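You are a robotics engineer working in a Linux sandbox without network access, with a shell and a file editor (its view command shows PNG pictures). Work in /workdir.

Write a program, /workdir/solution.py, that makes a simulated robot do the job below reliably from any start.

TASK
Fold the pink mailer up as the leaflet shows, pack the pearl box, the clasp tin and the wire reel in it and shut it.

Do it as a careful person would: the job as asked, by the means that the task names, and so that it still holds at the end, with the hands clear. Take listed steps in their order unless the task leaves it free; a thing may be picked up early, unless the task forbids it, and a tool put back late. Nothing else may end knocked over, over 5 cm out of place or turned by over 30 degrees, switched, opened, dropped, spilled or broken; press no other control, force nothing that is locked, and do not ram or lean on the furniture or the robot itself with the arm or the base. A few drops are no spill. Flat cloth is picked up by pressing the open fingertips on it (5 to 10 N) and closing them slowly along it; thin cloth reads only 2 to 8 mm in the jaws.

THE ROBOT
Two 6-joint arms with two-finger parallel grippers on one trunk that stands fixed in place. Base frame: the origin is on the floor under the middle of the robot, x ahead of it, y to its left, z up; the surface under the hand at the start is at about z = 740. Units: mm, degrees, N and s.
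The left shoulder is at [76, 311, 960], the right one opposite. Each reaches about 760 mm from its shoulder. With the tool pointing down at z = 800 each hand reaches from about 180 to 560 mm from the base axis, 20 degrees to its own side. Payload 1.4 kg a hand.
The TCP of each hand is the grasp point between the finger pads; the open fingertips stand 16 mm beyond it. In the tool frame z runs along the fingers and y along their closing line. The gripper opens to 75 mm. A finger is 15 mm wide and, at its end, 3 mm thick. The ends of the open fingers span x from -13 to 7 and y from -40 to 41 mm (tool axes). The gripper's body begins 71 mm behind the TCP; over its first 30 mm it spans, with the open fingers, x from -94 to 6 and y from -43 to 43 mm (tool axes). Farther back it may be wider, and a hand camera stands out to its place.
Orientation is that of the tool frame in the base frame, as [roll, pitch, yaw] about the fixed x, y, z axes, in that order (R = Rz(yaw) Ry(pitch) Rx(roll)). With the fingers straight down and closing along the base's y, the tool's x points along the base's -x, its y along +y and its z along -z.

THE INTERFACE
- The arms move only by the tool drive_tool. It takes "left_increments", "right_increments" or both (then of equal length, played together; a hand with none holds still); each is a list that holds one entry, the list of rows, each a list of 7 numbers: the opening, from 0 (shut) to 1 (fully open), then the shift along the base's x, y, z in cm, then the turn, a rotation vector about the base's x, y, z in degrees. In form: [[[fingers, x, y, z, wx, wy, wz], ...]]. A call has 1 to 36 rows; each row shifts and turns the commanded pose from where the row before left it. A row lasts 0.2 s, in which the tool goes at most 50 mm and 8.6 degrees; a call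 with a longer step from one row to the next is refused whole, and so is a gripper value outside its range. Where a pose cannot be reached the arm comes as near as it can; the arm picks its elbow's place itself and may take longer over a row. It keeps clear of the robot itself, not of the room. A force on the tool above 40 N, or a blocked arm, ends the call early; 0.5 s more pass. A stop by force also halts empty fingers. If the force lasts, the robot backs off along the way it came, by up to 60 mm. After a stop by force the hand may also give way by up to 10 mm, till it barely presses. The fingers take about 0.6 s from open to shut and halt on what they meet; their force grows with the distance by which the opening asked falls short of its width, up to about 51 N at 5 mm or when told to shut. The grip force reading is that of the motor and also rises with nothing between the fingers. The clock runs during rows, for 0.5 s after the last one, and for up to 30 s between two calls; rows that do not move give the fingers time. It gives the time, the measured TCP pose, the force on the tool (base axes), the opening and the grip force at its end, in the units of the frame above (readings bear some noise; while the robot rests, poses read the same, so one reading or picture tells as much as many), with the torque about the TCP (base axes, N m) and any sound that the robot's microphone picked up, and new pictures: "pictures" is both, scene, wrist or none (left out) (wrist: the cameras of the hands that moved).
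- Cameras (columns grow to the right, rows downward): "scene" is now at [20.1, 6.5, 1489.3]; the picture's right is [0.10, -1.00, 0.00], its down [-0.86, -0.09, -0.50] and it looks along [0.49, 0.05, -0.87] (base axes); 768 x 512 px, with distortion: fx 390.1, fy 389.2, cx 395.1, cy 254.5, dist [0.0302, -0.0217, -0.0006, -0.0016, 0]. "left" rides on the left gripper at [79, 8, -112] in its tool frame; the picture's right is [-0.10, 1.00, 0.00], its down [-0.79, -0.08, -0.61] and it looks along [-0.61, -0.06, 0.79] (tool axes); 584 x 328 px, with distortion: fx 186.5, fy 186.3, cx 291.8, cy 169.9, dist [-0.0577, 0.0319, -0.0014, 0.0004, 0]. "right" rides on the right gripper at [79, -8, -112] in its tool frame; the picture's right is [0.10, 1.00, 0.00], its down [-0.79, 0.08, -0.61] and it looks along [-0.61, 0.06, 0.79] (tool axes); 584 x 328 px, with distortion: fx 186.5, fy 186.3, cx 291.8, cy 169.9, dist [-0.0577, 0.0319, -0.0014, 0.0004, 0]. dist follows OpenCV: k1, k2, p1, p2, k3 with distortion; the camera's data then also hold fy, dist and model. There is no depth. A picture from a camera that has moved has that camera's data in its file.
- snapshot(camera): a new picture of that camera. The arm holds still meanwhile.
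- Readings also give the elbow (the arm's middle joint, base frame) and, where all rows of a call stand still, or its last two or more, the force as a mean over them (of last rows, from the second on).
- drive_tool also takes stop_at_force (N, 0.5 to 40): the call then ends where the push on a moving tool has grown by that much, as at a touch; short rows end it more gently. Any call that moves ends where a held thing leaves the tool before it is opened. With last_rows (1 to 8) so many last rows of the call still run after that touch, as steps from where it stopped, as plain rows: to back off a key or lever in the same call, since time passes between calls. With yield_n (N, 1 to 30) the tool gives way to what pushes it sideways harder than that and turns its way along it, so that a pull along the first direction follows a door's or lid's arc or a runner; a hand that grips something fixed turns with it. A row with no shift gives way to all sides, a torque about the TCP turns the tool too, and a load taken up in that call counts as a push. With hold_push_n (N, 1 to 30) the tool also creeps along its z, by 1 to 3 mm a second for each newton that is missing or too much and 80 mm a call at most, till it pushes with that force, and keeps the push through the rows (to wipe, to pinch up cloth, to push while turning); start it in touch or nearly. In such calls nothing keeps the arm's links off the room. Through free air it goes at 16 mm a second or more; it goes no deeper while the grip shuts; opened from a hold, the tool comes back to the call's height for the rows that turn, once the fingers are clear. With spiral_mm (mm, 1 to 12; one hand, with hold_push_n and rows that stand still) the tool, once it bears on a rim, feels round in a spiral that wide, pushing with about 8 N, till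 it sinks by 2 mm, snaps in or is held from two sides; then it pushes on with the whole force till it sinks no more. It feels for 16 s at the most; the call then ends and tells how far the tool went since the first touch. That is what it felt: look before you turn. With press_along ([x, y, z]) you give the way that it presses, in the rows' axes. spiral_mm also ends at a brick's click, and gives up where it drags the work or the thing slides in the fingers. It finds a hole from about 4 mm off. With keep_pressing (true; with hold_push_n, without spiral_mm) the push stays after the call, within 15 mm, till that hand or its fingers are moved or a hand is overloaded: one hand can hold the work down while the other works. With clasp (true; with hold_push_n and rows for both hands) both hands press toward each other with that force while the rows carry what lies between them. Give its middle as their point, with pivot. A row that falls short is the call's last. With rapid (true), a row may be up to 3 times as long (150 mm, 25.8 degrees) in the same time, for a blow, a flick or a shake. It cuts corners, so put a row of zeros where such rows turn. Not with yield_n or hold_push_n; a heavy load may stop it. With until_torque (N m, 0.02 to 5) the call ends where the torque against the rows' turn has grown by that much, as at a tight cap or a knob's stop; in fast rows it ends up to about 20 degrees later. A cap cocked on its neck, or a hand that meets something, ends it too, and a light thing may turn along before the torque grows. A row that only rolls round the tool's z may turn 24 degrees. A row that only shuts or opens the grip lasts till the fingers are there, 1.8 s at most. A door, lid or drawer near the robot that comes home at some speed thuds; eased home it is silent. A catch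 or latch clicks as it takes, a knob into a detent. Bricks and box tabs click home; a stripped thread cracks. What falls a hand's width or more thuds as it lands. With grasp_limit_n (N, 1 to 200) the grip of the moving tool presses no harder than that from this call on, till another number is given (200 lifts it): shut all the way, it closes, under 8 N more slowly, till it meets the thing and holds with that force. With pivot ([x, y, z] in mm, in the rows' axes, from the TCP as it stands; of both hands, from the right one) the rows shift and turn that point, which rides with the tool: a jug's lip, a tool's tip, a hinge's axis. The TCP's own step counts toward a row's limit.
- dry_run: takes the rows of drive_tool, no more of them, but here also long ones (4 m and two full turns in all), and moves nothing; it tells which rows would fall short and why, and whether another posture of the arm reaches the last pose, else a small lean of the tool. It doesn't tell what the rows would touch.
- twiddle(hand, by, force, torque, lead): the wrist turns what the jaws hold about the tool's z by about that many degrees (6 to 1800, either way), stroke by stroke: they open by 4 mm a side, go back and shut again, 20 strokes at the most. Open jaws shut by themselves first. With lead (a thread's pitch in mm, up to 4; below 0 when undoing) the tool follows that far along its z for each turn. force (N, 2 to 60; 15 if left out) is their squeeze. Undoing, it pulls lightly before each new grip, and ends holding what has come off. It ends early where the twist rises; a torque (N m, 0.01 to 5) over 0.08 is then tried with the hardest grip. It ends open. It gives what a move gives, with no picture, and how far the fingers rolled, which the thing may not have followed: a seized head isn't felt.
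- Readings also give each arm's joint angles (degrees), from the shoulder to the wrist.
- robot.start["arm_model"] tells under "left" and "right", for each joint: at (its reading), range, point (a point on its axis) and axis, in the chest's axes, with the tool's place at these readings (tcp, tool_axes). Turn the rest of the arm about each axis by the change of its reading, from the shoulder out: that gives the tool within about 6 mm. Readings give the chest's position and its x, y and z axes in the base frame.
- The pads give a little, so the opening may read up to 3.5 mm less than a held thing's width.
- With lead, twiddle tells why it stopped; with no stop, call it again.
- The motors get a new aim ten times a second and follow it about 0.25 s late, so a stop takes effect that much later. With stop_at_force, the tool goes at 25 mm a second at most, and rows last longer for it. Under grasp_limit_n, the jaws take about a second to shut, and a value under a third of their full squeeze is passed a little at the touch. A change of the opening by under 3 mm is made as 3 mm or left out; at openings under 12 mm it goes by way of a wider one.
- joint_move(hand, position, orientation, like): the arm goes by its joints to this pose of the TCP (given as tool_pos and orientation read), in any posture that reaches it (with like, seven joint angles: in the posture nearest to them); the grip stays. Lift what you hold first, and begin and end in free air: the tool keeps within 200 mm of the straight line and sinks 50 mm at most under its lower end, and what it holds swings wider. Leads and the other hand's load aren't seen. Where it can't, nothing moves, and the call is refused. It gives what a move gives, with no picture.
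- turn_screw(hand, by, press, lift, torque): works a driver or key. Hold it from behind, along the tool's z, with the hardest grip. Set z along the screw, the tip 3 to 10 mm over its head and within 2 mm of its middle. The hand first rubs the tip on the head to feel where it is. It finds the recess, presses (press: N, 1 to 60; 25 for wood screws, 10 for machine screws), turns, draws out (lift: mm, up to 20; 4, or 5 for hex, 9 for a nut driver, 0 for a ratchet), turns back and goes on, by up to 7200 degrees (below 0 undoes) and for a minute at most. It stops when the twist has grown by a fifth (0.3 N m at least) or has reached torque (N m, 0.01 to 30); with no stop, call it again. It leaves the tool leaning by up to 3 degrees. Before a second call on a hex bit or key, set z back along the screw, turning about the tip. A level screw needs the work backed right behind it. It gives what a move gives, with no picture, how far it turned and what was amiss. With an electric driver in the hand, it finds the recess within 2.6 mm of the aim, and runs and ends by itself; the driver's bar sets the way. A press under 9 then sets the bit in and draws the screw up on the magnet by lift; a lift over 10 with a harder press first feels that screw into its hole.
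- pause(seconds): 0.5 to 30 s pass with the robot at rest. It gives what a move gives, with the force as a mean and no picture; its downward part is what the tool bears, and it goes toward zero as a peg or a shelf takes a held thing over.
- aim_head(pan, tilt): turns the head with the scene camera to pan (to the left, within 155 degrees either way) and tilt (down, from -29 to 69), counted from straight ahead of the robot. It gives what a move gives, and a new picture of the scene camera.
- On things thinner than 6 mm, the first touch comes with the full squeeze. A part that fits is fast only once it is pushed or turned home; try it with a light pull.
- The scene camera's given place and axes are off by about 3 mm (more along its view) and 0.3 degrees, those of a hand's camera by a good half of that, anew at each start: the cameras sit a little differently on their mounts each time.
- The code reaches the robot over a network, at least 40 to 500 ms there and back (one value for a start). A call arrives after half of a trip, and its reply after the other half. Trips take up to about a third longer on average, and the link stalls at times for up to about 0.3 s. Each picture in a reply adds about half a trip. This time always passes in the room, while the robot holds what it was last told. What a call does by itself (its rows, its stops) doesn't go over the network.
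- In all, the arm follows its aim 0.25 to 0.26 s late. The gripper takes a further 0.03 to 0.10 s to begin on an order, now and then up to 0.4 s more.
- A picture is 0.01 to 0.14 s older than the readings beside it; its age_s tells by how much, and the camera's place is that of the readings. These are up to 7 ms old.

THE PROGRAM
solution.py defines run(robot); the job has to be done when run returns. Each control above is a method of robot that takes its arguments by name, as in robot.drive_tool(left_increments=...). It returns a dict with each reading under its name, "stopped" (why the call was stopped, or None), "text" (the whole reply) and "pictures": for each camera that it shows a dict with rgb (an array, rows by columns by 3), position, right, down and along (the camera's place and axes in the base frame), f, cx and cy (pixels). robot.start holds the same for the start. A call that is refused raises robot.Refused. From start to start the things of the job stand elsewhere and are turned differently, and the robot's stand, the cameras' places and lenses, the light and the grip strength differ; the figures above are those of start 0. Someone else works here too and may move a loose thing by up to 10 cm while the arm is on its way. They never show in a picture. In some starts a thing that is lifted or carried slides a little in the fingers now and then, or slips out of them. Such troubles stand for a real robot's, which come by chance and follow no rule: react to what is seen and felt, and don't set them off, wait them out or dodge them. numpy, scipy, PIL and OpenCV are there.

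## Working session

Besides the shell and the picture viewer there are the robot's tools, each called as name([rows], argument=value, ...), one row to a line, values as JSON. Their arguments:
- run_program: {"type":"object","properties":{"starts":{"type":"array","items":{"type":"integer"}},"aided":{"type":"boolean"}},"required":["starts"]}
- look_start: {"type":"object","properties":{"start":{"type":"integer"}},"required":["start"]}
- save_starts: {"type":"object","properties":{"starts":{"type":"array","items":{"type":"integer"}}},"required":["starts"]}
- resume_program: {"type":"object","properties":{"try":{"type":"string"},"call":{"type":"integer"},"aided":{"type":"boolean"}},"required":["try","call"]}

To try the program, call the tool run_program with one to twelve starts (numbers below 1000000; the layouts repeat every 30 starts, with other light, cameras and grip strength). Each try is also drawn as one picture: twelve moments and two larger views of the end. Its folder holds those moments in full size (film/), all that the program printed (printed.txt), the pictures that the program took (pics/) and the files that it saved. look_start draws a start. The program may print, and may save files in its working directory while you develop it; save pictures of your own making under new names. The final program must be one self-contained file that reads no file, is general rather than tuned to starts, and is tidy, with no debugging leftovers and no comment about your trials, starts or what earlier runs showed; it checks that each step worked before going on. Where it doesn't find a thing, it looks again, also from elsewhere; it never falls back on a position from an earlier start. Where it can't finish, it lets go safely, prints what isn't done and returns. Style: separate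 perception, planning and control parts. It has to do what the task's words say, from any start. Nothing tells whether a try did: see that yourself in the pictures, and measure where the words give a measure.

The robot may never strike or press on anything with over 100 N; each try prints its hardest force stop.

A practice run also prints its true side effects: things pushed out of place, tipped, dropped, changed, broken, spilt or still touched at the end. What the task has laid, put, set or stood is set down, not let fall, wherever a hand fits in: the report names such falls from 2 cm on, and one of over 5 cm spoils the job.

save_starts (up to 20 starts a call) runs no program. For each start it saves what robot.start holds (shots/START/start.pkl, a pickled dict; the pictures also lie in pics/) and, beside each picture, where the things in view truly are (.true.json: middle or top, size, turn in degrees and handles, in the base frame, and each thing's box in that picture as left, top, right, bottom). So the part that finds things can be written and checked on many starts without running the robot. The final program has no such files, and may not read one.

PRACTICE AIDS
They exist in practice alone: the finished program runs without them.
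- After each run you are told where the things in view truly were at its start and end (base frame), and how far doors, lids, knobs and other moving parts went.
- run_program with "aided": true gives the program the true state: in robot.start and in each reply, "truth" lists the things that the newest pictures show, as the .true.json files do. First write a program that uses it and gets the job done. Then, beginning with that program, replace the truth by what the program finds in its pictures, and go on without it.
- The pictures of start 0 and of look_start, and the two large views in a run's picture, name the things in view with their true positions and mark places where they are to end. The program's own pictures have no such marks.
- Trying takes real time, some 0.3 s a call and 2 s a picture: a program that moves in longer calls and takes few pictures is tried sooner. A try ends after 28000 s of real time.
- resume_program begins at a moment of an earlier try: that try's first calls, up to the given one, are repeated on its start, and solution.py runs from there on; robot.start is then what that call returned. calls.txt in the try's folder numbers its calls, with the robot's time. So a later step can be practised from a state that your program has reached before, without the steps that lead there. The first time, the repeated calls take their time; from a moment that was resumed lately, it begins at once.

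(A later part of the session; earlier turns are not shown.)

```bash
cd /workdir && for r in 105_start0 105_start3 105_start8; do echo $r; grep -E "fold_back|fold_front|fold_ears|lock_side" runs/$r/verbose.txt | sed -E 's/\[[^]]*\]//g' | cut -c1-150; done; sed -n 1,30p dev/fake.py; grep -n "def check" -A22 dev/clear.py
```

```text
105_start0
192 fold_back_wall  -126 d 0 t0 BW 53/55 lid 2/-1 RLW 6/2
240 fold_back_wall  -105 d 1 t0 BW 96/95 lid -13/-11 LBE -43/-42? RBE -39/-39 RLW 3/2 FW 26/26
289 fold_front_wall  -93 d -0 t0 FW 39/38 BW 82/82 lid -14/-14
317 fold_front_wall  -86 d 0 t0 FW 87/87 LFE -13/-13 RFE -12/-13 BW 82/82 lid -14/-13
369 fold_ears  -90 d 0 t0 LBE 93/91 LFE 91/88 BW 84/84 FW 81/80 lid -14/-13
409 fold_ears  -90 d -0 t0 RBE 92/91 RFE 93/89 BW 83/84 FW 79/78 lid -12/-13
460 lock_side  -90 d -0 t0 LOW 53/51 LWT 30/40 LIW 77/64 BW 90/91 FW 87/87 lid -7/-9 LLW 2/1
484 lock_side  -90 d -0 t0 LOW 51/51 LWT 29/28 LIW 66/65 BW 89/91 FW 87/87 lid -6/-9 LLW 4/1
521 lock_side  -90 d -0 t0 LOW 52/52 LWT 33/30 LIW 69/70 BW 90/91 FW 87/87 lid -6/-9 LLW 4/1
555 lock_side  -90 d 0 t0 LOW 53/52 LWT 26/30 LIW 77/72 BW 90/91 FW 87/87 lid -6/-9 LLW 4/1
105_start3
173 fold_back_wall  -128 d -0 t0 BW 56/56 lid 2/-0 RLW 3/3
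214 fold_back_wall  -111 d 0 t0 BW 88/87 lid -9/-9 LBE -22/-21? RBE -21/-21 RLW -5/-6 FW 20/19
260 fold_front_wall  -92 d 0 t0 FW 38/38 BW 75/76 lid -8/-10
284 fold_front_wall  -88 d 0 t0 FW 84/84 LFE -6/-6 RFE -4/-6 BW 77/76 lid -12/-10
320 fold_ears  -88 d 0 t0 LBE 90/89 LFE 89/89 BW 76/75 FW 78/77 lid -11/-10
361 fold_ears  -88 d 0 t0 RBE 94/90 RFE 93/90 BW 77/75 FW 78/77 lid -13/-10
413 lock_side  -88 d -0 t0 LOW 89/90 LWT 82/80 LIW 100/99 BW 90/88 FW 87/88 lid -11/-7 LLW -0/1
443 lock_side  -93 d -1 t0 ROW 54/50 RWT 5/53 RIW 80/32 BW 92/88 FW 87/88 lid -14/-7 RLW -9/-6
472 lock_side  -93 d -0 t0 ROW 89/90 RWT 81/80 RIW 97/99 BW 93/89? FW 90/91 lid -13/-8 RLW -8/-6
105_start8
173 fold_back_wall  -125 d 1 t0 BW 56/55 lid -1/-1 RLW 3/1
209 fold_back_wall  -110 d -0 t0 BW 95/94 lid -9/-8 LBE -39/-39? RBE -40/-38 RLW 1/1 FW 25/25
252 fold_front_wall  -93 d 0 t0 FW 39/38 BW 78/81 lid -7/-11
283 fold_front_wall  -87 d 0 t0 FW 86/86 LFE -10/-11 RFE -11/-11 BW 80/81 lid -10/-11
334 fold_ears  -89 d 1 t0 LBE 89/89 LFE 95/73 BW 81/81 FW 68/69 lid -11/-11
373 fold_ears  -90 d 0 t0 RBE 93/90 RFE 86/91 BW 83/83 FW 77/77 lid -11/-11
431 lock_side  -90 d 0 t0 LOW 89/90 LWT 77/77 LIW 95/103 BW 90/91 FW 84/83 lid -5/-7 LLW 3/2
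474 lock_side  -90 d 0 t0 LOW 89/90 LWT 86/78 LIW 89/102 BW 91/91 FW 89/89 lid -7/-7 LLW 2/2
509 lock_side  -90 d 0 t0 LOW 89/90 LWT 84/78 LIW 82/101 BW 90/91 FW 86/87 lid -4/-7 LLW 4/2
545 lock_side  -90 d 0 t0 LOW 89/90 LWT 90/79 LIW 84/100 BW 90/91 FW 86/87 lid -5/-7 LLW 3/2
571 lock_side  -90 d -0 t0 ROW 54/50 RWT 13/51 RIW 77/39 BW 92/91 FW 86/86 lid -8/-7 RLW -3/-2
606 lock_side  -90 d -0 t0 ROW 53/51 RWT 33/51 RIW 86/66 BW 92/91 FW 90/91 lid -8/-7 RLW -3/-2
641 lock_side  -91 d 0 t0 ROW 89/90 RWT 80/80 RIW 98/99 BW 91/90 FW 90/91 lid -7/-7 RLW -2/-2
import sys,pickle,json,glob,functools,collections
exec(open('/tmp/final.py').read())
np.set_printoptions(precision=0, suppress=True, linewidth=200)
src=open('/workdir/dev/clear.py').read(); exec(src[src.index('def MM'):src.index('import itertools')])
LAY={}
for s in range(30):
    t=json.load(open(glob.glob(f'/workdir/shots/{s}/pics/*scene*.true.json')[0])); t=t['things'] if isinstance(t,dict) else t
    LAY[s]={x['name']:x for x in t}
def where():
    f=sys._getframe()
    while f:
        if isinstance(f.f_locals.get('self'),Job) and f.f_code.co_name not in('work','look','<lambda>','play','aim'): return f.f_code.co_name
        f=f.f_back
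class Robot:
    Refused=KeyError
    def __init__(s,n): s.start=pickle.load(open(f'/workdir/shots/{n}/start.pkl','rb')); s.t=0
    def pause(s,seconds): s.t+=seconds
    def aim_head(s,**k): pass
def fake(n,edge,leaflet,collide=False,first=0,last=99):
    R=Robot(n); job=Job(R); L=LAY[n]; e=job.eyes; m=L['pink mailer']; e.table=Table(edge,leaflet); e.mailer=Mailer(on_table(*m['centre'][:2],m['yaw'])); job.hands.frame=e.mailer.frame
    for it in e.items: it.pose=on_table(*L[it.name]['centre'][:2],L[it.name]['yaw'])
    def look(expected=None,cameras=()): e.mailer=e.mailer.folded(expected or {})
    e.look=look; e.mailer_has_moved=lambda: False; e.spot=lambda c,i: []; job.holds=lambda s,i: True; job.calibrate=lambda v: None
    worst=collections.defaultdict(lambda:(99,)); hits=collections.defaultdict(lambda:(99,)); low=[]; counts=collections.Counter(); mode=['move']
    def play(aims,rest=0,**o):
        w=where(); R.t+=0.2*(max(len(a) for a in aims.values())+rest)+0.8; counts['calls']+=1
        if collide and mode[0]=='swing':
            for k in range(0,max(len(a) for a in aims.values()),1):
                G={h:Goal(e.mailer.frame.inverse()@job.motion[h].model.tip(aims[h][k][0] if h in aims else job.motion[h].model.joints(job.motion[h].goal.pose)),round(job.motion[h].goal.gap)) for h in SIDES}
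                for d,nm in check(G,e.mailer.angles,e.mailer.frame,quiet=True)[:3]:
43:def check(goals,ang={},M=MM(),tag='',thr=12,quiet=False):
44-    from scipy.spatial import cKDTree
45-    pl=Mailer(M).folded(ang).placements(); H={}; out=[]; o=''
46-    OL={n:pl[n].apply(PANELS[n].outline) for n in PANELS}; lo={n:v.min(0) for n,v in OL.items()}; hi={n:v.max(0) for n,v in OL.items()}
47-    for h,g in goals.items():
48-        H[h],q=hand_pts(h,g,M); m=ArmModel(h); w=g.seen_from(M); d=1.06*m.wind_up(q,w.force,w.pose.apply(w.contact))
49-        mg=min(m.margin(w.pose),(q+d-JOINT_LOW).min(),(JOINT_HIGH-q-d).min(),q[2]-35)
50-        o+=f' {h[0]} q{q} mg{mg:.0f} wind{np.linalg.norm(m.read_tcp(q).p-m.read_tcp(q+d).p):.0f}'; out.append((mg+5,h[0]+'.joint'))
51-        for k,P in H[h].items():
52-            if k=='tip': continue
53-            lo_,hi_=P.min(0),P.max(0)
54-            if k!='finger': out.append((P[:,2].min(),f'{h[0]}.{k}-table'))
55-            W=M.apply(P); out.append((np.hypot(np.maximum(W[:,0]-156,0),np.maximum(abs(W[:,2]-886)-7,0)).min(),f'{h[0]}.{k}-plate'))
56-            for n in PANELS:
57-                if ((lo[n]-hi_)>35).any() or ((lo_-hi[n])>35).any(): continue
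58-                if k=='finger' and pl[n].apply(PANELS[n].outline)[:,2].max()<4: continue
59-                out.append((pdist(P,n,pl[n])+(5 if k=='finger' else 0),f'{h[0]}.{k}-{n}'))
60-    if len(H)==2:
61-        T={k:cKDTree(v) for k,v in H[RIGHT].items()}
62-        for a,P in H[LEFT].items():
63-            for b in T: out.append((T[b].query(P)[0].min()-10,f'{a}-{b}'))
64-    for h,g in goals.items():
65-        w=M@g.pose; out.append(((w.apply(vec(76,0,-127))[0]-170)/2,h[0]+'.camx')); mm=ArmModel(h); out.append(((mm.chain(mm.joints(w))[0][4][0]-175)/2,h[0]+'.wx'))
```

```bash
cd /workdir && wc -l src/*.py && cat src/g_job.py
```

```text
   112 src/a_geom.py
   126 src/b_arm.py
   119 src/c_mailer.py
    85 src/d2_calibration.py
    78 src/d3_eyes.py
   294 src/d_perception.py
   530 src/e_planning.py
   247 src/f_control.py
   594 src/g_job.py
  2185 total
# ======================================================================================
# The job
# ======================================================================================

class Job:
    """The steps of the job. Each is checked with the cameras and repeated if it has not worked."""

    def __init__(self, robot):
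        self.robot = robot
        self.motion = Motion(robot)
        self.hands = Hands(self.motion)
        self.eyes = Eyes(robot, self.motion.hands)
        self.packers = {}

    def steps(self):
        return [("finding the mailer and the three things", self.survey),
                ("clearing the space for the blank", self.clear_space),
                ("laying the blank square", self.lay_square),
                ("lifting the flaps off the table", self.lift_flaps),
                ("folding the back wall up", self.fold_back_wall),
                ("folding the front wall up", self.fold_front_wall),
                ("folding the four ears in", self.fold_ears),
                ("rolling and locking the left side wall", lambda: self.lock_side(LEFT)),
                ("rolling and locking the right side wall", lambda: self.lock_side(RIGHT)),
                ("packing the three things", self.pack),
                ("shutting the lid", self.shut)]

    # ---- Looking and checking -------------------------------------------------------

    @property
    def mailer(self):
        return self.eyes.mailer

    @property
    def angles(self):
        return self.eyes.mailer.angles

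    def look(self, expected=None, cameras=SIDES):
        self.eyes.look(expected, cameras)
        self.hands.frame = self.mailer.frame

    def confirm(self):
        """With a hand about to touch the mailer: makes sure that it has not been moved meanwhile."""
        if self.eyes.mailer_has_moved():
            raise Setback("the mailer has been moved")

    def work(self, action, expected, done, trouble, well=lambda: True, cameras=SIDES, tries=3):
        """Repeats an action, and a look at the creases that it should change, till it is well done."""
        for _ in range(tries):
            try:
                action()
            except Setback:
                self.hands.withdraw()
            self.look(expected, cameras)
            if done() and well():
                return
        if not done():
            raise Failure(trouble)

    def unchanged(self, *creases):
        return {name: self.angles[name] for name in creases}

    def survey(self):
        self.eyes.turn_head()
        for place in (clear_of_table, gate, clear_of_table):
            self.hands.rest(place)
            if self.eyes.survey():
                break
        else:
            raise Failure("the flat mailer is not to be seen")
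        self.calibrate(FIRST_VIEWS)
        self.find(self.eyes.items)

    def calibrate(self, views):
        """Shows the blank to the hand cameras from several sides, to learn how the arms truly stand."""
        for _ in range(3):
            sightings = []
            for view in views:
                with suppress(Setback):
                    self.motion.travel({side: viewpoint(side, view) for side in SIDES}, rest=2, pictures="wrist")
                    sightings += [self.eyes.mailer_sight(side, self.motion.reply) for side in SIDES]
            self.hands.rest(clear_of_table)
            before = self.mailer.frame
            self.look()
            if apart(before, self.mailer.frame) < 3:
                self.eyes.calibrate([self.eyes.mailer_sight(Eyes.SCENE)] + sightings)
                self.hands.frame = self.mailer.frame
                return
        raise Failure("the blank does not lie still")

    def find(self, items):
        """Looks for the items with one camera after another, and from other places, till all are seen."""
        for place, pan in ((clear_of_table, 0), (gate, 0), (clear_of_table, 25), (gate, -25)):
            self.hands.rest(place)
            if pan:
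                self.eyes.turn_head(pan)
            for camera in (Eyes.SCENE,) + SIDES:
                items = items and self.eyes.spot(camera, items)
            if pan:
                self.eyes.turn_head()
            if not items:
                return
        raise Failure("not to be seen: " + ", ".join(item.name for item in items))

    # ---- Moving the items -----------------------------------------------------------

    def pick(self, side, item, planner):
        """Takes an item off the table, after one more look at it from just above."""
        grasp = planner(self.motion[side].model, item)
        if grasp is None:
            raise Setback("the item is out of reach")
        self.motion.travel({side: Goal(grasp.pose, OPEN_GAP).shifted(z=70)})
        before = item.pose
        if self.eyes.spot(side, [item]) or np.linalg.norm(item.pose.p - before.p) > 15:
            raise Setback("the item has been moved")
        goal = Goal(grasp.pose.shifted(item.pose.p - before.p), OPEN_GAP)
        self.motion.move({side: [goal.shifted(z=22)]})
        self.motion.land(side, goal)
        self.motion.set_gap({side: 0}, limit=30)
        self.motion.move({side: [goal.opened(0).shifted(z=45)]})
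        self.check_grip(side, item)

    def holds(self, side, item):
        return abs(self.motion[side].gap - item.width + 2) < 6

    def check_grip(self, side, item):
        if not self.holds(side, item):
            raise Setback("the item is not in the jaws")

    def set_down(self, side, item, spot):
        """Sets the held item on the table, pointing away from the arm's foot."""
        hand = self.motion[side]
        heading = heading_from(hand.model, spot)
        elevation = np.degrees(np.arcsin(-hand.goal.pose.R[2, 2]))
        goal = Goal(around_item(spot, pointing(heading, elevation), TABLE_Z))
        self.motion.travel({side: goal.shifted(z=45)})
        self.check_grip(side, item)
        self.motion.move({side: [goal.shifted(z=16)]})
        self.motion.land(side, goal.shifted(z=1))
        self.motion.set_gap({side: OPEN_GAP})
        self.motion.move({side: [goal.opened(OPEN_GAP).shifted(z=70)]})
        item.pose = on_table(*spot[:2], heading)

    def break_off(self, side, item):
        """After a setback with an item: puts it back if it is still held, and looks for it."""
        with suppress(Setback):
            self.motion.move({side: [Goal(self.motion[side].tip, self.motion[side].goal.gap).shifted(z=50)]})
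            if self.holds(side, item):
                self.set_down(side, item, item.pose.p)
        self.find([item])

    def park(self, item, area):
        """Sees to it that an item lies outside the area, and so that it can be taken for packing."""
        side = self.packers[item.name]
        model, others = self.motion[side].model, [other for other in self.eyes.items if other is not item]
        for _ in range(6):
            grasp = plan_packing_grasp(model, item)
            if room_from(area, item.pose.p) > 35 and grasp and grasp.cost < 25:
                return
            spot = plan_parking(model, item, others, area, self.eyes.table)
            if spot is None:
                break
            try:
                self.pick(side, item, plan_grasp)
                self.set_down(side, item, spot)
                self.find([item])
            except Setback:
                self.break_off(side, item)
        raise Failure(f"the {item.name} cannot be moved out of the way")

    def clear_space(self):
        self.packers = packing_hands(self.eyes.items)
        for item in self.eyes.items:
            self.park(item, working_area(self.mailer, self.eyes.table))

    def is_packed(self, item):
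        x, y, _ = self.mailer.frame.inverse().apply(item.pose.p)
        return abs(x) < HALF_WIDTH - 15 and abs(y) < HALF_DEPTH - 10

    def put_in(self, side, item):
        way = packing_way(side, item)
        self.hands.travel({side: way[0]})
        self.check_grip(side, item)
        self.confirm()
        self.hands.move(side, way[1:-1], speed=90)
        self.motion.land(side, way[-1].seen_from(self.mailer.frame))
        self.check_grip(side, item)
        gap = self.motion[side].gap + 9
        self.motion.set_gap({side: gap})
        item.pose = on_table(*self.mailer.frame.apply(way[-1].pose.p)[:2], yaw_of(self.mailer.frame) + 90)
        self.hands.move(side, [goal.opened(gap) for goal in way[-3:0:-1]])
        self.hands.rest(gate)
        self.eyes.spot(Eyes.SCENE, [item])

    def pack(self):
        for item in self.eyes.items:
            side = self.packers[item.name]
            for _ in range(6):
                if self.is_packed(item):
                    break
                try:
                    if plan_packing_grasp(self.motion[side].model, item) is None:
                        self.park(item, working_area(self.mailer, self.eyes.table))
                    self.pick(side, item, plan_packing_grasp)
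                    self.put_in(side, item)
                except Setback:
                    self.break_off(side, item)
                    self.hands.rest(gate)
                    self.look()
            if not self.is_packed(item):
                raise Failure(f"the {item.name} is not in the box")

    # ---- Moving the mailer ----------------------------------------------------------

    def slide(self, place, tolerance=12):
        """Drags the mailer by two flat panels till it lies at the place."""
        models = {side: self.motion[side].model for side in SIDES}
        for _ in range(12):
            target = short_of_leaflet(self.mailer, place, self.eyes.table)
            if apart(self.mailer.frame, target) < tolerance:
                return
            tracks = plan_slide(models, self.mailer, target, self.eyes.table)
            if tracks is None:
                break
            try:
                self.drag(tracks)
            except Setback:
                self.hands.withdraw()
            self.hands.rest(clear_of_table)
            self.look()
        raise Failure("the mailer cannot be slid into place")

    def drag(self, tracks):
        starts = {side: Goal(poses[0]) for side, poses in tracks.items()}
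        self.motion.travel({side: start.shifted(z=70) for side, start in starts.items()})
        self.confirm()
        self.motion.move({side: [start.shifted(z=6)] for side, start in starts.items()})
        self.motion.settle(*SIDES, tolerance=2)
        self.motion.move({side: dragging(poses) for side, poses in tracks.items()}, speed=70, keep_trim=True)
        ends = {side: Goal(Pose(self.motion[side].tip.p, start.pose.R)) for side, start in starts.items()}
        self.motion.move({side: [end.pushing(-5 * EZ), end.shifted(z=5), end.shifted(z=70)]
                          for side, end in ends.items()}, speed=80)

    def bring_to(self, place, tolerance=16):
        """Brings the mailer back to a place, by its front wall if that stands."""
        if self.angles["front wall"] < 70:
            self.slide(place, tolerance)
        elif apart(self.mailer.frame, place) > tolerance:
            self.take_front_wall(LEFT if self.mailer.frame.p[1] > place.p[1] else RIGHT, place)
            self.hands.let_go()
            self.hands.rest(gate)
            self.look()

    def lay_square(self):
        self.slide(square_place(self.eyes.table))
        self.calibrate(CLOSE_VIEWS)

    def hold_down(self, hold):
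        self.hands.travel({hold.side: hold.way[0]})
        self.confirm()
        self.hands.press_down(hold)

    def finish(self, side):
        """Takes the working hand away, and then the holding one."""
        self.hands.rest(gate, [side])
        self.hands.let_go()
        self.hands.rest(gate)

    # ---- Folding --------------------------------------------------------------------

    def lift_flaps(self):
        self.lift_flap(FRONT_PINCH, square_place(self.eyes.table), 18, 23)
        for pinch in HEM_PINCHES:
            self.lift_flap(pinch, square_place(self.eyes.table), 30)

    def lift_flap(self, pinch, place, tolerance, enough=16):
        def action():
            self.slide(place, tolerance)
            self.pinch_up(pinch)

        self.work(action, {pinch.name: enough + 2}, lambda: self.angles[pinch.name] > 12, f"the {pinch.name} stays flat",
                  lambda: self.angles[pinch.name] > enough, cameras=[pinch.side], tries=5)

    def pinch_up(self, pinch):
        side, hand = pinch.side, self.motion[pinch.side]
        self.hands.rest(clear_of_table, [OTHER[side]])
        self.hands.travel({side: pinch.start().shifted(z=60)})
        self.confirm()
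        landed = self.seat_pinch(pinch)
        width = hand.gap + 2
        with suppress(Setback):
            self.hands.move(side, [pinch.swung(landed, angle, width) for angle in pinch.SWING],
                            keep_trim=True, speed=32, rest=13)
        self.hands.move(side, pinch.release(landed, width, min(FULL_GAP, hand.gap + 12)), keep_trim=True, speed=80)

    def seat_pinch(self, pinch):
        """Shuts the jaws on the flap's edge; their gap shows if the inner one is behind the crease."""
        side, hand = pinch.side, self.motion[pinch.side]
        length = pinch.panel.length * cos(self.angles[pinch.name])
        inward = 0.7 * (pinch.panel.length - length)
        for tries_left in (2, 1, 0):
            start = pinch.start(inward)
            self.hands.move(side, [start.shifted(z=10)])
            self.motion.settle(side)
            self.hands.bear_on(side, pinch.landed(start))
            landed = self.hands.tip(side)
            shut = pinch.swung(landed, 0, pinch.span, share=0.8)
            self.hands.move(side, [replace(shut, gap=pinch.gap), shut], keep_trim=True, rest=5, grasp_limit_n=pinch.SQUEEZE)
            behind = hand.gap + 1.5 - length
            if not (-4 < behind < 2.5 and tries_left):
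                return landed
            self.hands.move(side, [Goal(landed, pinch.gap)], keep_trim=True, rest=3)
            inward += min(4, pinch.BEHIND - behind)

    def fold_back_wall(self):
        self.work(self.lift_back_wall, {"back wall": 52, "lid": 3, "right lid wing": 0},
                  lambda: self.angles["back wall"] > 38, "the back wall does not rise")
        expected = {"back wall": 86, "lid": 0, "left back ear": -9, "right back ear": -9}
        self.work(self.tip_back_wall, {**expected, **self.unchanged("right lid wing", "front wall")},
                  lambda: self.angles["back wall"] > 76, "the back wall does not stay up",
                  lambda: self.angles["back wall"] > 83)

    def lift_back_wall(self, top=102):
        """Raises the back wall by the lid's wing, far enough for a finger to get behind it."""
        place = lifting_place(self.eyes.table)
< truncated 19 characters >les["back wall"] < 8 and self.angles["right lid wing"] < 12:
            self.lift_flap(WING_PINCH, place, 14)
        self.slide(place, 30)
        self.hands.rest(clear_of_table)
        self.hold_down(LIFT_HOLD)
        rest, sprung = max(0, self.angles["back wall"]), 0.55 * top
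        start = lifting(rest, max(self.angles["right lid wing"] + 8, 33 - rest), 26)
        self.hands.approach(RIGHT, [start.shifted(45, 0, 60), start.shifted(40, 0, 3)], 1.5)
        self.hands.move(RIGHT, [start], speed=50, keep_trim=True)
        self.motion.set_gap({RIGHT: 0}, limit=200)
        self.hands.push([lifting(angle, rest=rest) for angle in np.linspace(rest, top, 10)[1:]], speed=70)
        self.motion.settle(RIGHT, tolerance=2)
        self.robot.pause(seconds=5)
        free = lifting(sprung, 3, 24)
        self.hands.push([lifting(angle, rest=sprung) for angle in (90, 75)]
                        + [free.opened(0), free, free.backed(50)], speed=70)
        self.finish(RIGHT)

    def tip_back_wall(self, top=151):
        """Bends the back wall far forward, from where it springs back upright."""
        self.slide(TIPPING_PLACE, 16)
        self.hands.rest(gate)
        self.hold_down(BACK_HOLD)
        rest = self.angles["back wall"]
        self.hands.approach(RIGHT, way_behind_back_wall(rest))
        for first, last in ((rest, 106), (115, top)):
            self.hands.move(RIGHT, [behind_back_wall(angle, rest) for angle in np.linspace(first, last, 5)], speed=60)
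            self.motion.settle(RIGHT, tolerance=2)
        self.robot.pause(seconds=8)
        self.hands.move(RIGHT, [behind_back_wall(angle, 88) for angle in (135, 120, 105, 90)]
                        + way_behind_back_wall(86)[::-1], speed=80)
        self.finish(RIGHT)

    def fold_front_wall(self):
        self.work(self.lift_front_wall, {"front wall": 42, **self.unchanged("back wall", "lid")},
                  lambda: self.angles["front wall"] > 30, "the front wall does not rise", tries=4)
        expected = {"front wall": 86, "left front ear": -14, "right front ear": -14}
        self.work(self.tip_front_wall, {**expected, **self.unchanged("back wall", "lid")},
                  lambda: self.angles["front wall"] > 72, "the front wall does not stay up",
                  lambda: self.angles["front wall"] > 84)

    def lift_front_wall(self, top=72):
        """Raises the front wall by its edge, far enough for a fingertip to get under it."""
        self.bring_to(WORK_PLACE)
        self.hold_down(FRONT_HOLD)
        rest = self.angles["front wall"]
        start = on_front_edge(max(12, rest - 3), rest).shifted(y=-18)
        self.hands.approach(RIGHT, [start.shifted(z=70), start], 1.5)
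        for angle in np.linspace(rest, top, 6):
            self.hands.push([on_front_edge(angle, rest)], speed=50, keep_trim=True)
            self.motion.settle(RIGHT, tolerance=3, tries=2, ignore=self.hands.frame.R @ vec(0, -cos(angle), sin(angle)))
        self.robot.pause(seconds=3)
        end = on_front_edge(top - 20, rest)
        self.hands.push([end, end.shifted(0, -22, -4), end.shifted(20, -25, 60)], speed=80)
        self.finish(RIGHT)

    def tip_front_wall(self, top=151):
        """Bends the front wall far inward, from where it springs back upright."""
        self.bring_to(WORK_PLACE)
        self.hold_down(FRONT_HOLD)
        rest = self.angles["front wall"]
        arc = [under_front_wall(angle, rest) for angle in np.linspace(rest, top, 10)]
        start = arc[0].shifted(y=-26)
        self.hands.approach(RIGHT, [start.shifted(30, 5, 75), start.shifted(z=25), start])
        self.hands.push(arc, speed=60)
        self.motion.settle(RIGHT)
        self.robot.pause(seconds=6)
        end = under_front_wall(80, 90)
        self.hands.push([under_front_wall(angle, 88) for angle in (135, 120, 105, 90)]
                        + [end.shifted(y=-15), end.shifted(40, -15, 60)], speed=80)
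        self.finish(RIGHT)

    def open_ears(self, side):
        return [end for end in (BACK, FRONT) if self.angles[f"{side} {end} ear"] < 72]

    def fold_ears(self):
        for side in SIDES:
            expected = {f"{side} {end} ear": 86 for end in (BACK, FRONT)}
            self.work(lambda: self.turn_ears_in(side), {**expected, **self.unchanged("back wall", "front wall", "lid")},
                      lambda: not self.open_ears(side), f"the {side} ears do not stay in")

    def turn_ears_in(self, side, top=152):
        self.bring_to(WORK_PLACE)
        self.hold_down(SIDE_HOLDS[OTHER[side]])
        s = SIGN[side]
        for end in self.open_ears(side):
            wall = self.angles[end + " wall"]
            start = behind_ear(side, end, wall, min(self.angles[f"{side} {end} ear"] - 20, -30))
            done = behind_ear(side, end, wall, 70, 90)
            self.hands.approach(side, [start.shifted(s * 50, 0, 60), start.shifted(s * 25, 0, 8), start])
            self.hands.push([behind_ear(side, end, wall, angle) for angle in (0, 20, 45, 70, 90, 110, 130, 140, top)],
                            speed=60)
            self.motion.settle(side, ignore=EZ)
            self.robot.pause(seconds=4)
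            self.hands.push([behind_ear(side, end, wall, angle, 90) for angle in (130, 110, 90)]
                            + [done, done.shifted(s * 70, -20, 50)], speed=80)
        self.finish(side)

    def lock_side(self, side):
        hem = {name: angle for name, angle in locked_side(side).items() if "ear" not in name}
        expected = {**hem, "back wall": 90, "front wall": 90, **self.unchanged("lid", side + " lid wing")}
        self.motion.clicks = 0
        self.work(lambda: self.roll_side(side), expected,
                  lambda: self.angles[side + " outer wall"] > 80 and sum(self.angles[name] for name in hem) > 245,
                  f"the {side} side wall does not lock", lambda: self.motion.clicks >= TABS, tries=4)
        self.eyes.mailer = self.mailer.folded(locked_side(side))

    def roll_side(self, side):
        self.bring_to(WORK_PLACE)
        self.hold_down(SIDE_HOLDS[OTHER[side]])
        for end in (BACK, FRONT):
            if self.angles[end + " wall"] < 85:
                self.right_wall(side, end)
        if self.angles[side + " lid wing"] > 8:
            self.flatten_wing(side)
        way, goals = plan_roll(side, self.angles[side + " outer wall"],
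                               self.angles[side + " wall top"] + self.angles[side + " inner wall"])
        self.hands.approach(side, way, 1.2)
        self.hands.move(side, goals[:1], speed=40, keep_trim=True)
        self.hands.push(goals, speed=50)
        self.snap_tabs(side)
        self.motion.set_gap({side: 30}, limit=200)
        self.hands.move(side, [rolled(side, 30).backed(70), rolled(side, 30).backed(70).shifted(SIGN[side] * 30, 0, 25)])
        self.finish(side)

    def snap_tabs(self, side):
        """Pinches the wall flat, then drags its inner half down with a light grip till the tabs click."""
        for grip, push in ((8, 19), (13, 24), (6, 24)):
            self.motion.set_gap({side: 0}, limit=200)
            if self.motion[side].gap > 5 * CARD:
                raise Setback("the side wall does not close")
            self.motion.set_gap({side: 0}, limit=grip)
            self.hands.move(side, [rolled(side, 0).pushing(-push * EZ)], speed=40, keep_trim=True, rest=4)
            self.hands.move(side, [rolled(side, 0)], speed=80, keep_trim=True)
            if self.motion.clicks >= TABS:
                return

    def right_wall(self, side, end):
        """Nudges a wall upright, so that its ear lies where the side wall will close over it."""
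        s, start, done = SIGN[side], righting(side, end, 52), righting(side, end, 80)
        way_in, way_out = {BACK: ((s * 70, -15, 25), [(s * 90, 0, 20), (s * 120, -90, 20)]),
                           FRONT: ((s * 20, -10, 60), [(s * 20, -10, 60)])}[end]
        self.hands.approach(side, [start.shifted(*way_in), start])
        self.hands.push([righting(side, end, angle) for angle in (70, 94)], speed=50)
        self.motion.settle(side)
        self.hands.push([done] + [done.shifted(*offset) for offset in way_out])

    def flatten_wing(self, side):
        """Bends a wing back out of the way of the hand that rolls the side wall."""
        self.hands.travel({side: before_wing(side, 45).backed(50)})
        self.hands.move(side, [before_wing(side, angle) for angle in (45, 15, -18)], speed=60)
        self.motion.settle(side, tolerance=2)
        self.robot.pause(seconds=2)
        self.hands.move(side, [before_wing(side, 20), before_wing(side, 20).backed(70)])

    # ---- Shutting -------------------------------------------------------------------

    def shut(self):
        wings = [side + " lid wing" for side in SIDES]
        self.look(self.unchanged("lid", "tuck", *wings))
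        self.work(self.curl_tuck, {"lid": -3, "tuck": 53}, lambda: self.angles["tuck"] > 42, "the tuck stays straight")
        self.work(self.lower_wings_in, {"lid": 32, "tuck": 64, **dict.fromkeys(wings, 87)},
                  lambda: lid_lean(self.mailer) > 26 and min(self.angles[name] for name in wings) > 76,
                  "the lid's wings do not stay inside")
        self.work(self.tuck_in, {"lid": 63, "tuck": 105},
                  lambda: lid_lean(self.mailer) > 52 and self.angles["tuck"] > 85, "the tuck does not go in")
        self.work(self.press_lid, {"lid": 90, "tuck": 88}, lambda: lid_lean(self.mailer) > 85, "the lid does not stay shut")
        self.hands.rest(clear_of_table)

    def take_front_wall(self, side, place):
        """Takes the box by its front wall, slides it to the place and holds it there."""
        open_grip = front_wall_grip(side, 36)
        self.hands.travel({side: open_grip.backed(70)})
        self.confirm()
        self.hands.move(side, [open_grip])
        self.motion.settle(side)
        self.motion.set_gap({side: 0}, limit=200)
        hold = Hold(side, front_wall_grip(side).pushing(-9 * EZ), [open_grip.backed(70), open_grip])
        self.hands.hold, self.hands.frame = hold, place
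        self.hands.move(side, [front_wall_grip(side)], speed=60)
        self.motion.settle(side)
        self.hands.move(side, [hold.goal], keep_trim=True)
        shift = place @ self.mailer.frame.inverse()
        for item in filter(self.is_packed, self.eyes.items):
            item.pose = shift @ item.pose
        self.eyes.mailer = self.mailer.placed(place)
        self.look()

    def curl_tuck(self, top=116, lean=-25):
        """Gives the tuck a set, with the lid leaning back so that it keeps none itself."""
        self.take_front_wall(LEFT, SHUTTING_PLACE)
        start = curling(lid_lean(self.mailer), self.angles["tuck"], 36)
        self.hands.approach(RIGHT, [start.backed(80), start], 1.2)
        self.motion.set_gap({RIGHT: 0}, limit=200)
        self.hands.push([curling(lean * share, top * share, loaded=True) for share in np.linspace(0, 1, 8)[1:]], speed=70)
        self.motion.settle(RIGHT, tolerance=2)
        self.robot.pause(seconds=3)
        way_back = [curling(*stage) for stage in ((0.8 * lean, 0.8 * top), (-10, 72), (5, 62), (14, 56), (4, 47), (3, 50))]
        self.hands.push(way_back + [way_back[-1].opened(30), way_back[-1].opened(30).backed(85)], speed=70)
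        self.finish(RIGHT)

    def lower_wings_in(self, low=36):
        """Both hands fold the wings in and lower the lid by them; then a fingertip takes it on down."""
        def both(wing, lean, **options):
            return {side: wing_grip(side, wing, lean, **options) for side in SIDES}

        def follow(stages, speed):
            self.hands.move_both({side: [stage[side] for stage in stages] for side in SIDES}, speed=speed)
            self.motion.settle(*SIDES, tolerance=1.5)

        lean = lid_lean(self.mailer)
        starts = {side: wing_grip(side, self.angles[side + " lid wing"], lean, 36) for side in SIDES}
        self.hands.travel({side: start.backed(70) for side, start in starts.items()})
        self.confirm()
        follow([starts], 120)
        self.motion.set_gap(dict.fromkeys(SIDES, 0), limit=200)
        first = min(self.angles[side + " lid wing"] for side in SIDES)
        follow([both(wing, lean, down=1) for wing in np.linspace(first, 92, 7)[1:]], 70)
        follow([both(91, angle, down=1.5) for angle in np.linspace(lean, low, 4)[1:]], 50)
        self.hands.move(LEFT, [wing_grip(LEFT, 91, low, down=2.5)], keep_trim=True)
        self.leave_wing(RIGHT, low)
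        self.look({"lid": 30, **self.unchanged("tuck"), "left lid wing": 90, "right lid wing": 87}, [RIGHT])
        ridge = on_ridge(lid_lean(self.mailer), self.angles["tuck"])
        self.hands.approach(RIGHT, [ridge.shifted(70, -10, 30), ridge.shifted(z=22), ridge.shifted(z=7)], 1.2)
        self.hands.move(RIGHT, [ridge.pushing(-3 * EZ)], speed=30, keep_trim=True)
        self.leave_wing(LEFT, low)
        self.hands.move(RIGHT, [on_ridge(angle, 56, 3) for angle in (40, 46, 52)], speed=30, keep_trim=True, rest=15)
        self.hands.move(RIGHT, [on_ridge(52, 56), on_ridge(46, 56).shifted(z=4), on_ridge(36, 56).shifted(z=25)], speed=25)
        self.hands.rest(gate)

    def leave_wing(self, side, lean):
        slack = wing_grip(side, 90, lean)
        self.hands.move(side, [slack, slack.opened(12)], rest=2, keep_trim=True)
        out = slack.opened(12).backed(28)
        self.hands.move(side, [out, out.shifted(SIGN[side] * 45, 0, 25)], speed=60)
        self.hands.rest(gate, [side])

    def tuck_in(self):
        lean, tuck = lid_lean(self.mailer), self.angles["tuck"]
        start = astride_ridge(lean, tuck, wide=True)
        self.hands.approach(RIGHT, [start.shifted(70, -10, 40), start.shifted(z=35), start.shifted(z=8)], 1.2)
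        stages = tucking(lean, tuck)
        for stage in stages:
            self.hands.move(RIGHT, [stage], speed=30, keep_trim=True, grasp_limit_n=200)
        free = stages[-1].opened(stages[-1].gap + 14)
        self.hands.move(RIGHT, [free, free.shifted(z=55)], speed=60)
        self.hands.rest(gate)

    def press_lid(self):
        start = on_lid(lid_lean(self.mailer))
        self.hands.approach(RIGHT, [start.shifted(60, -10, 45), start.shifted(z=35), start.shifted(z=8)])
        self.hands.move(RIGHT, [on_lid(*stage) for stage in ((max(lid_lean(self.mailer), 72), 2), (82, 3), (92, 6), (92, 12))],
                        speed=30, keep_trim=True, rest=20)
        self.hands.move(RIGHT, [on_lid(92), on_lid(90).shifted(z=50)], speed=30)
        self.hands.rest(gate)


def run(robot):
    job = Job(robot)
    steps = job.steps()
    for index, (_, step) in enumerate(steps):
        try:
            step()
        except (Failure, Setback, robot.Refused) as trouble:
            with suppress(robot.Refused):
                job.hands.withdraw()
            print(f"Stopped: {trouble}. Not done: " + "; ".join(name for name, _ in steps[index:]) + ".")
            return
    print("The mailer is folded, packed and shut.")
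```

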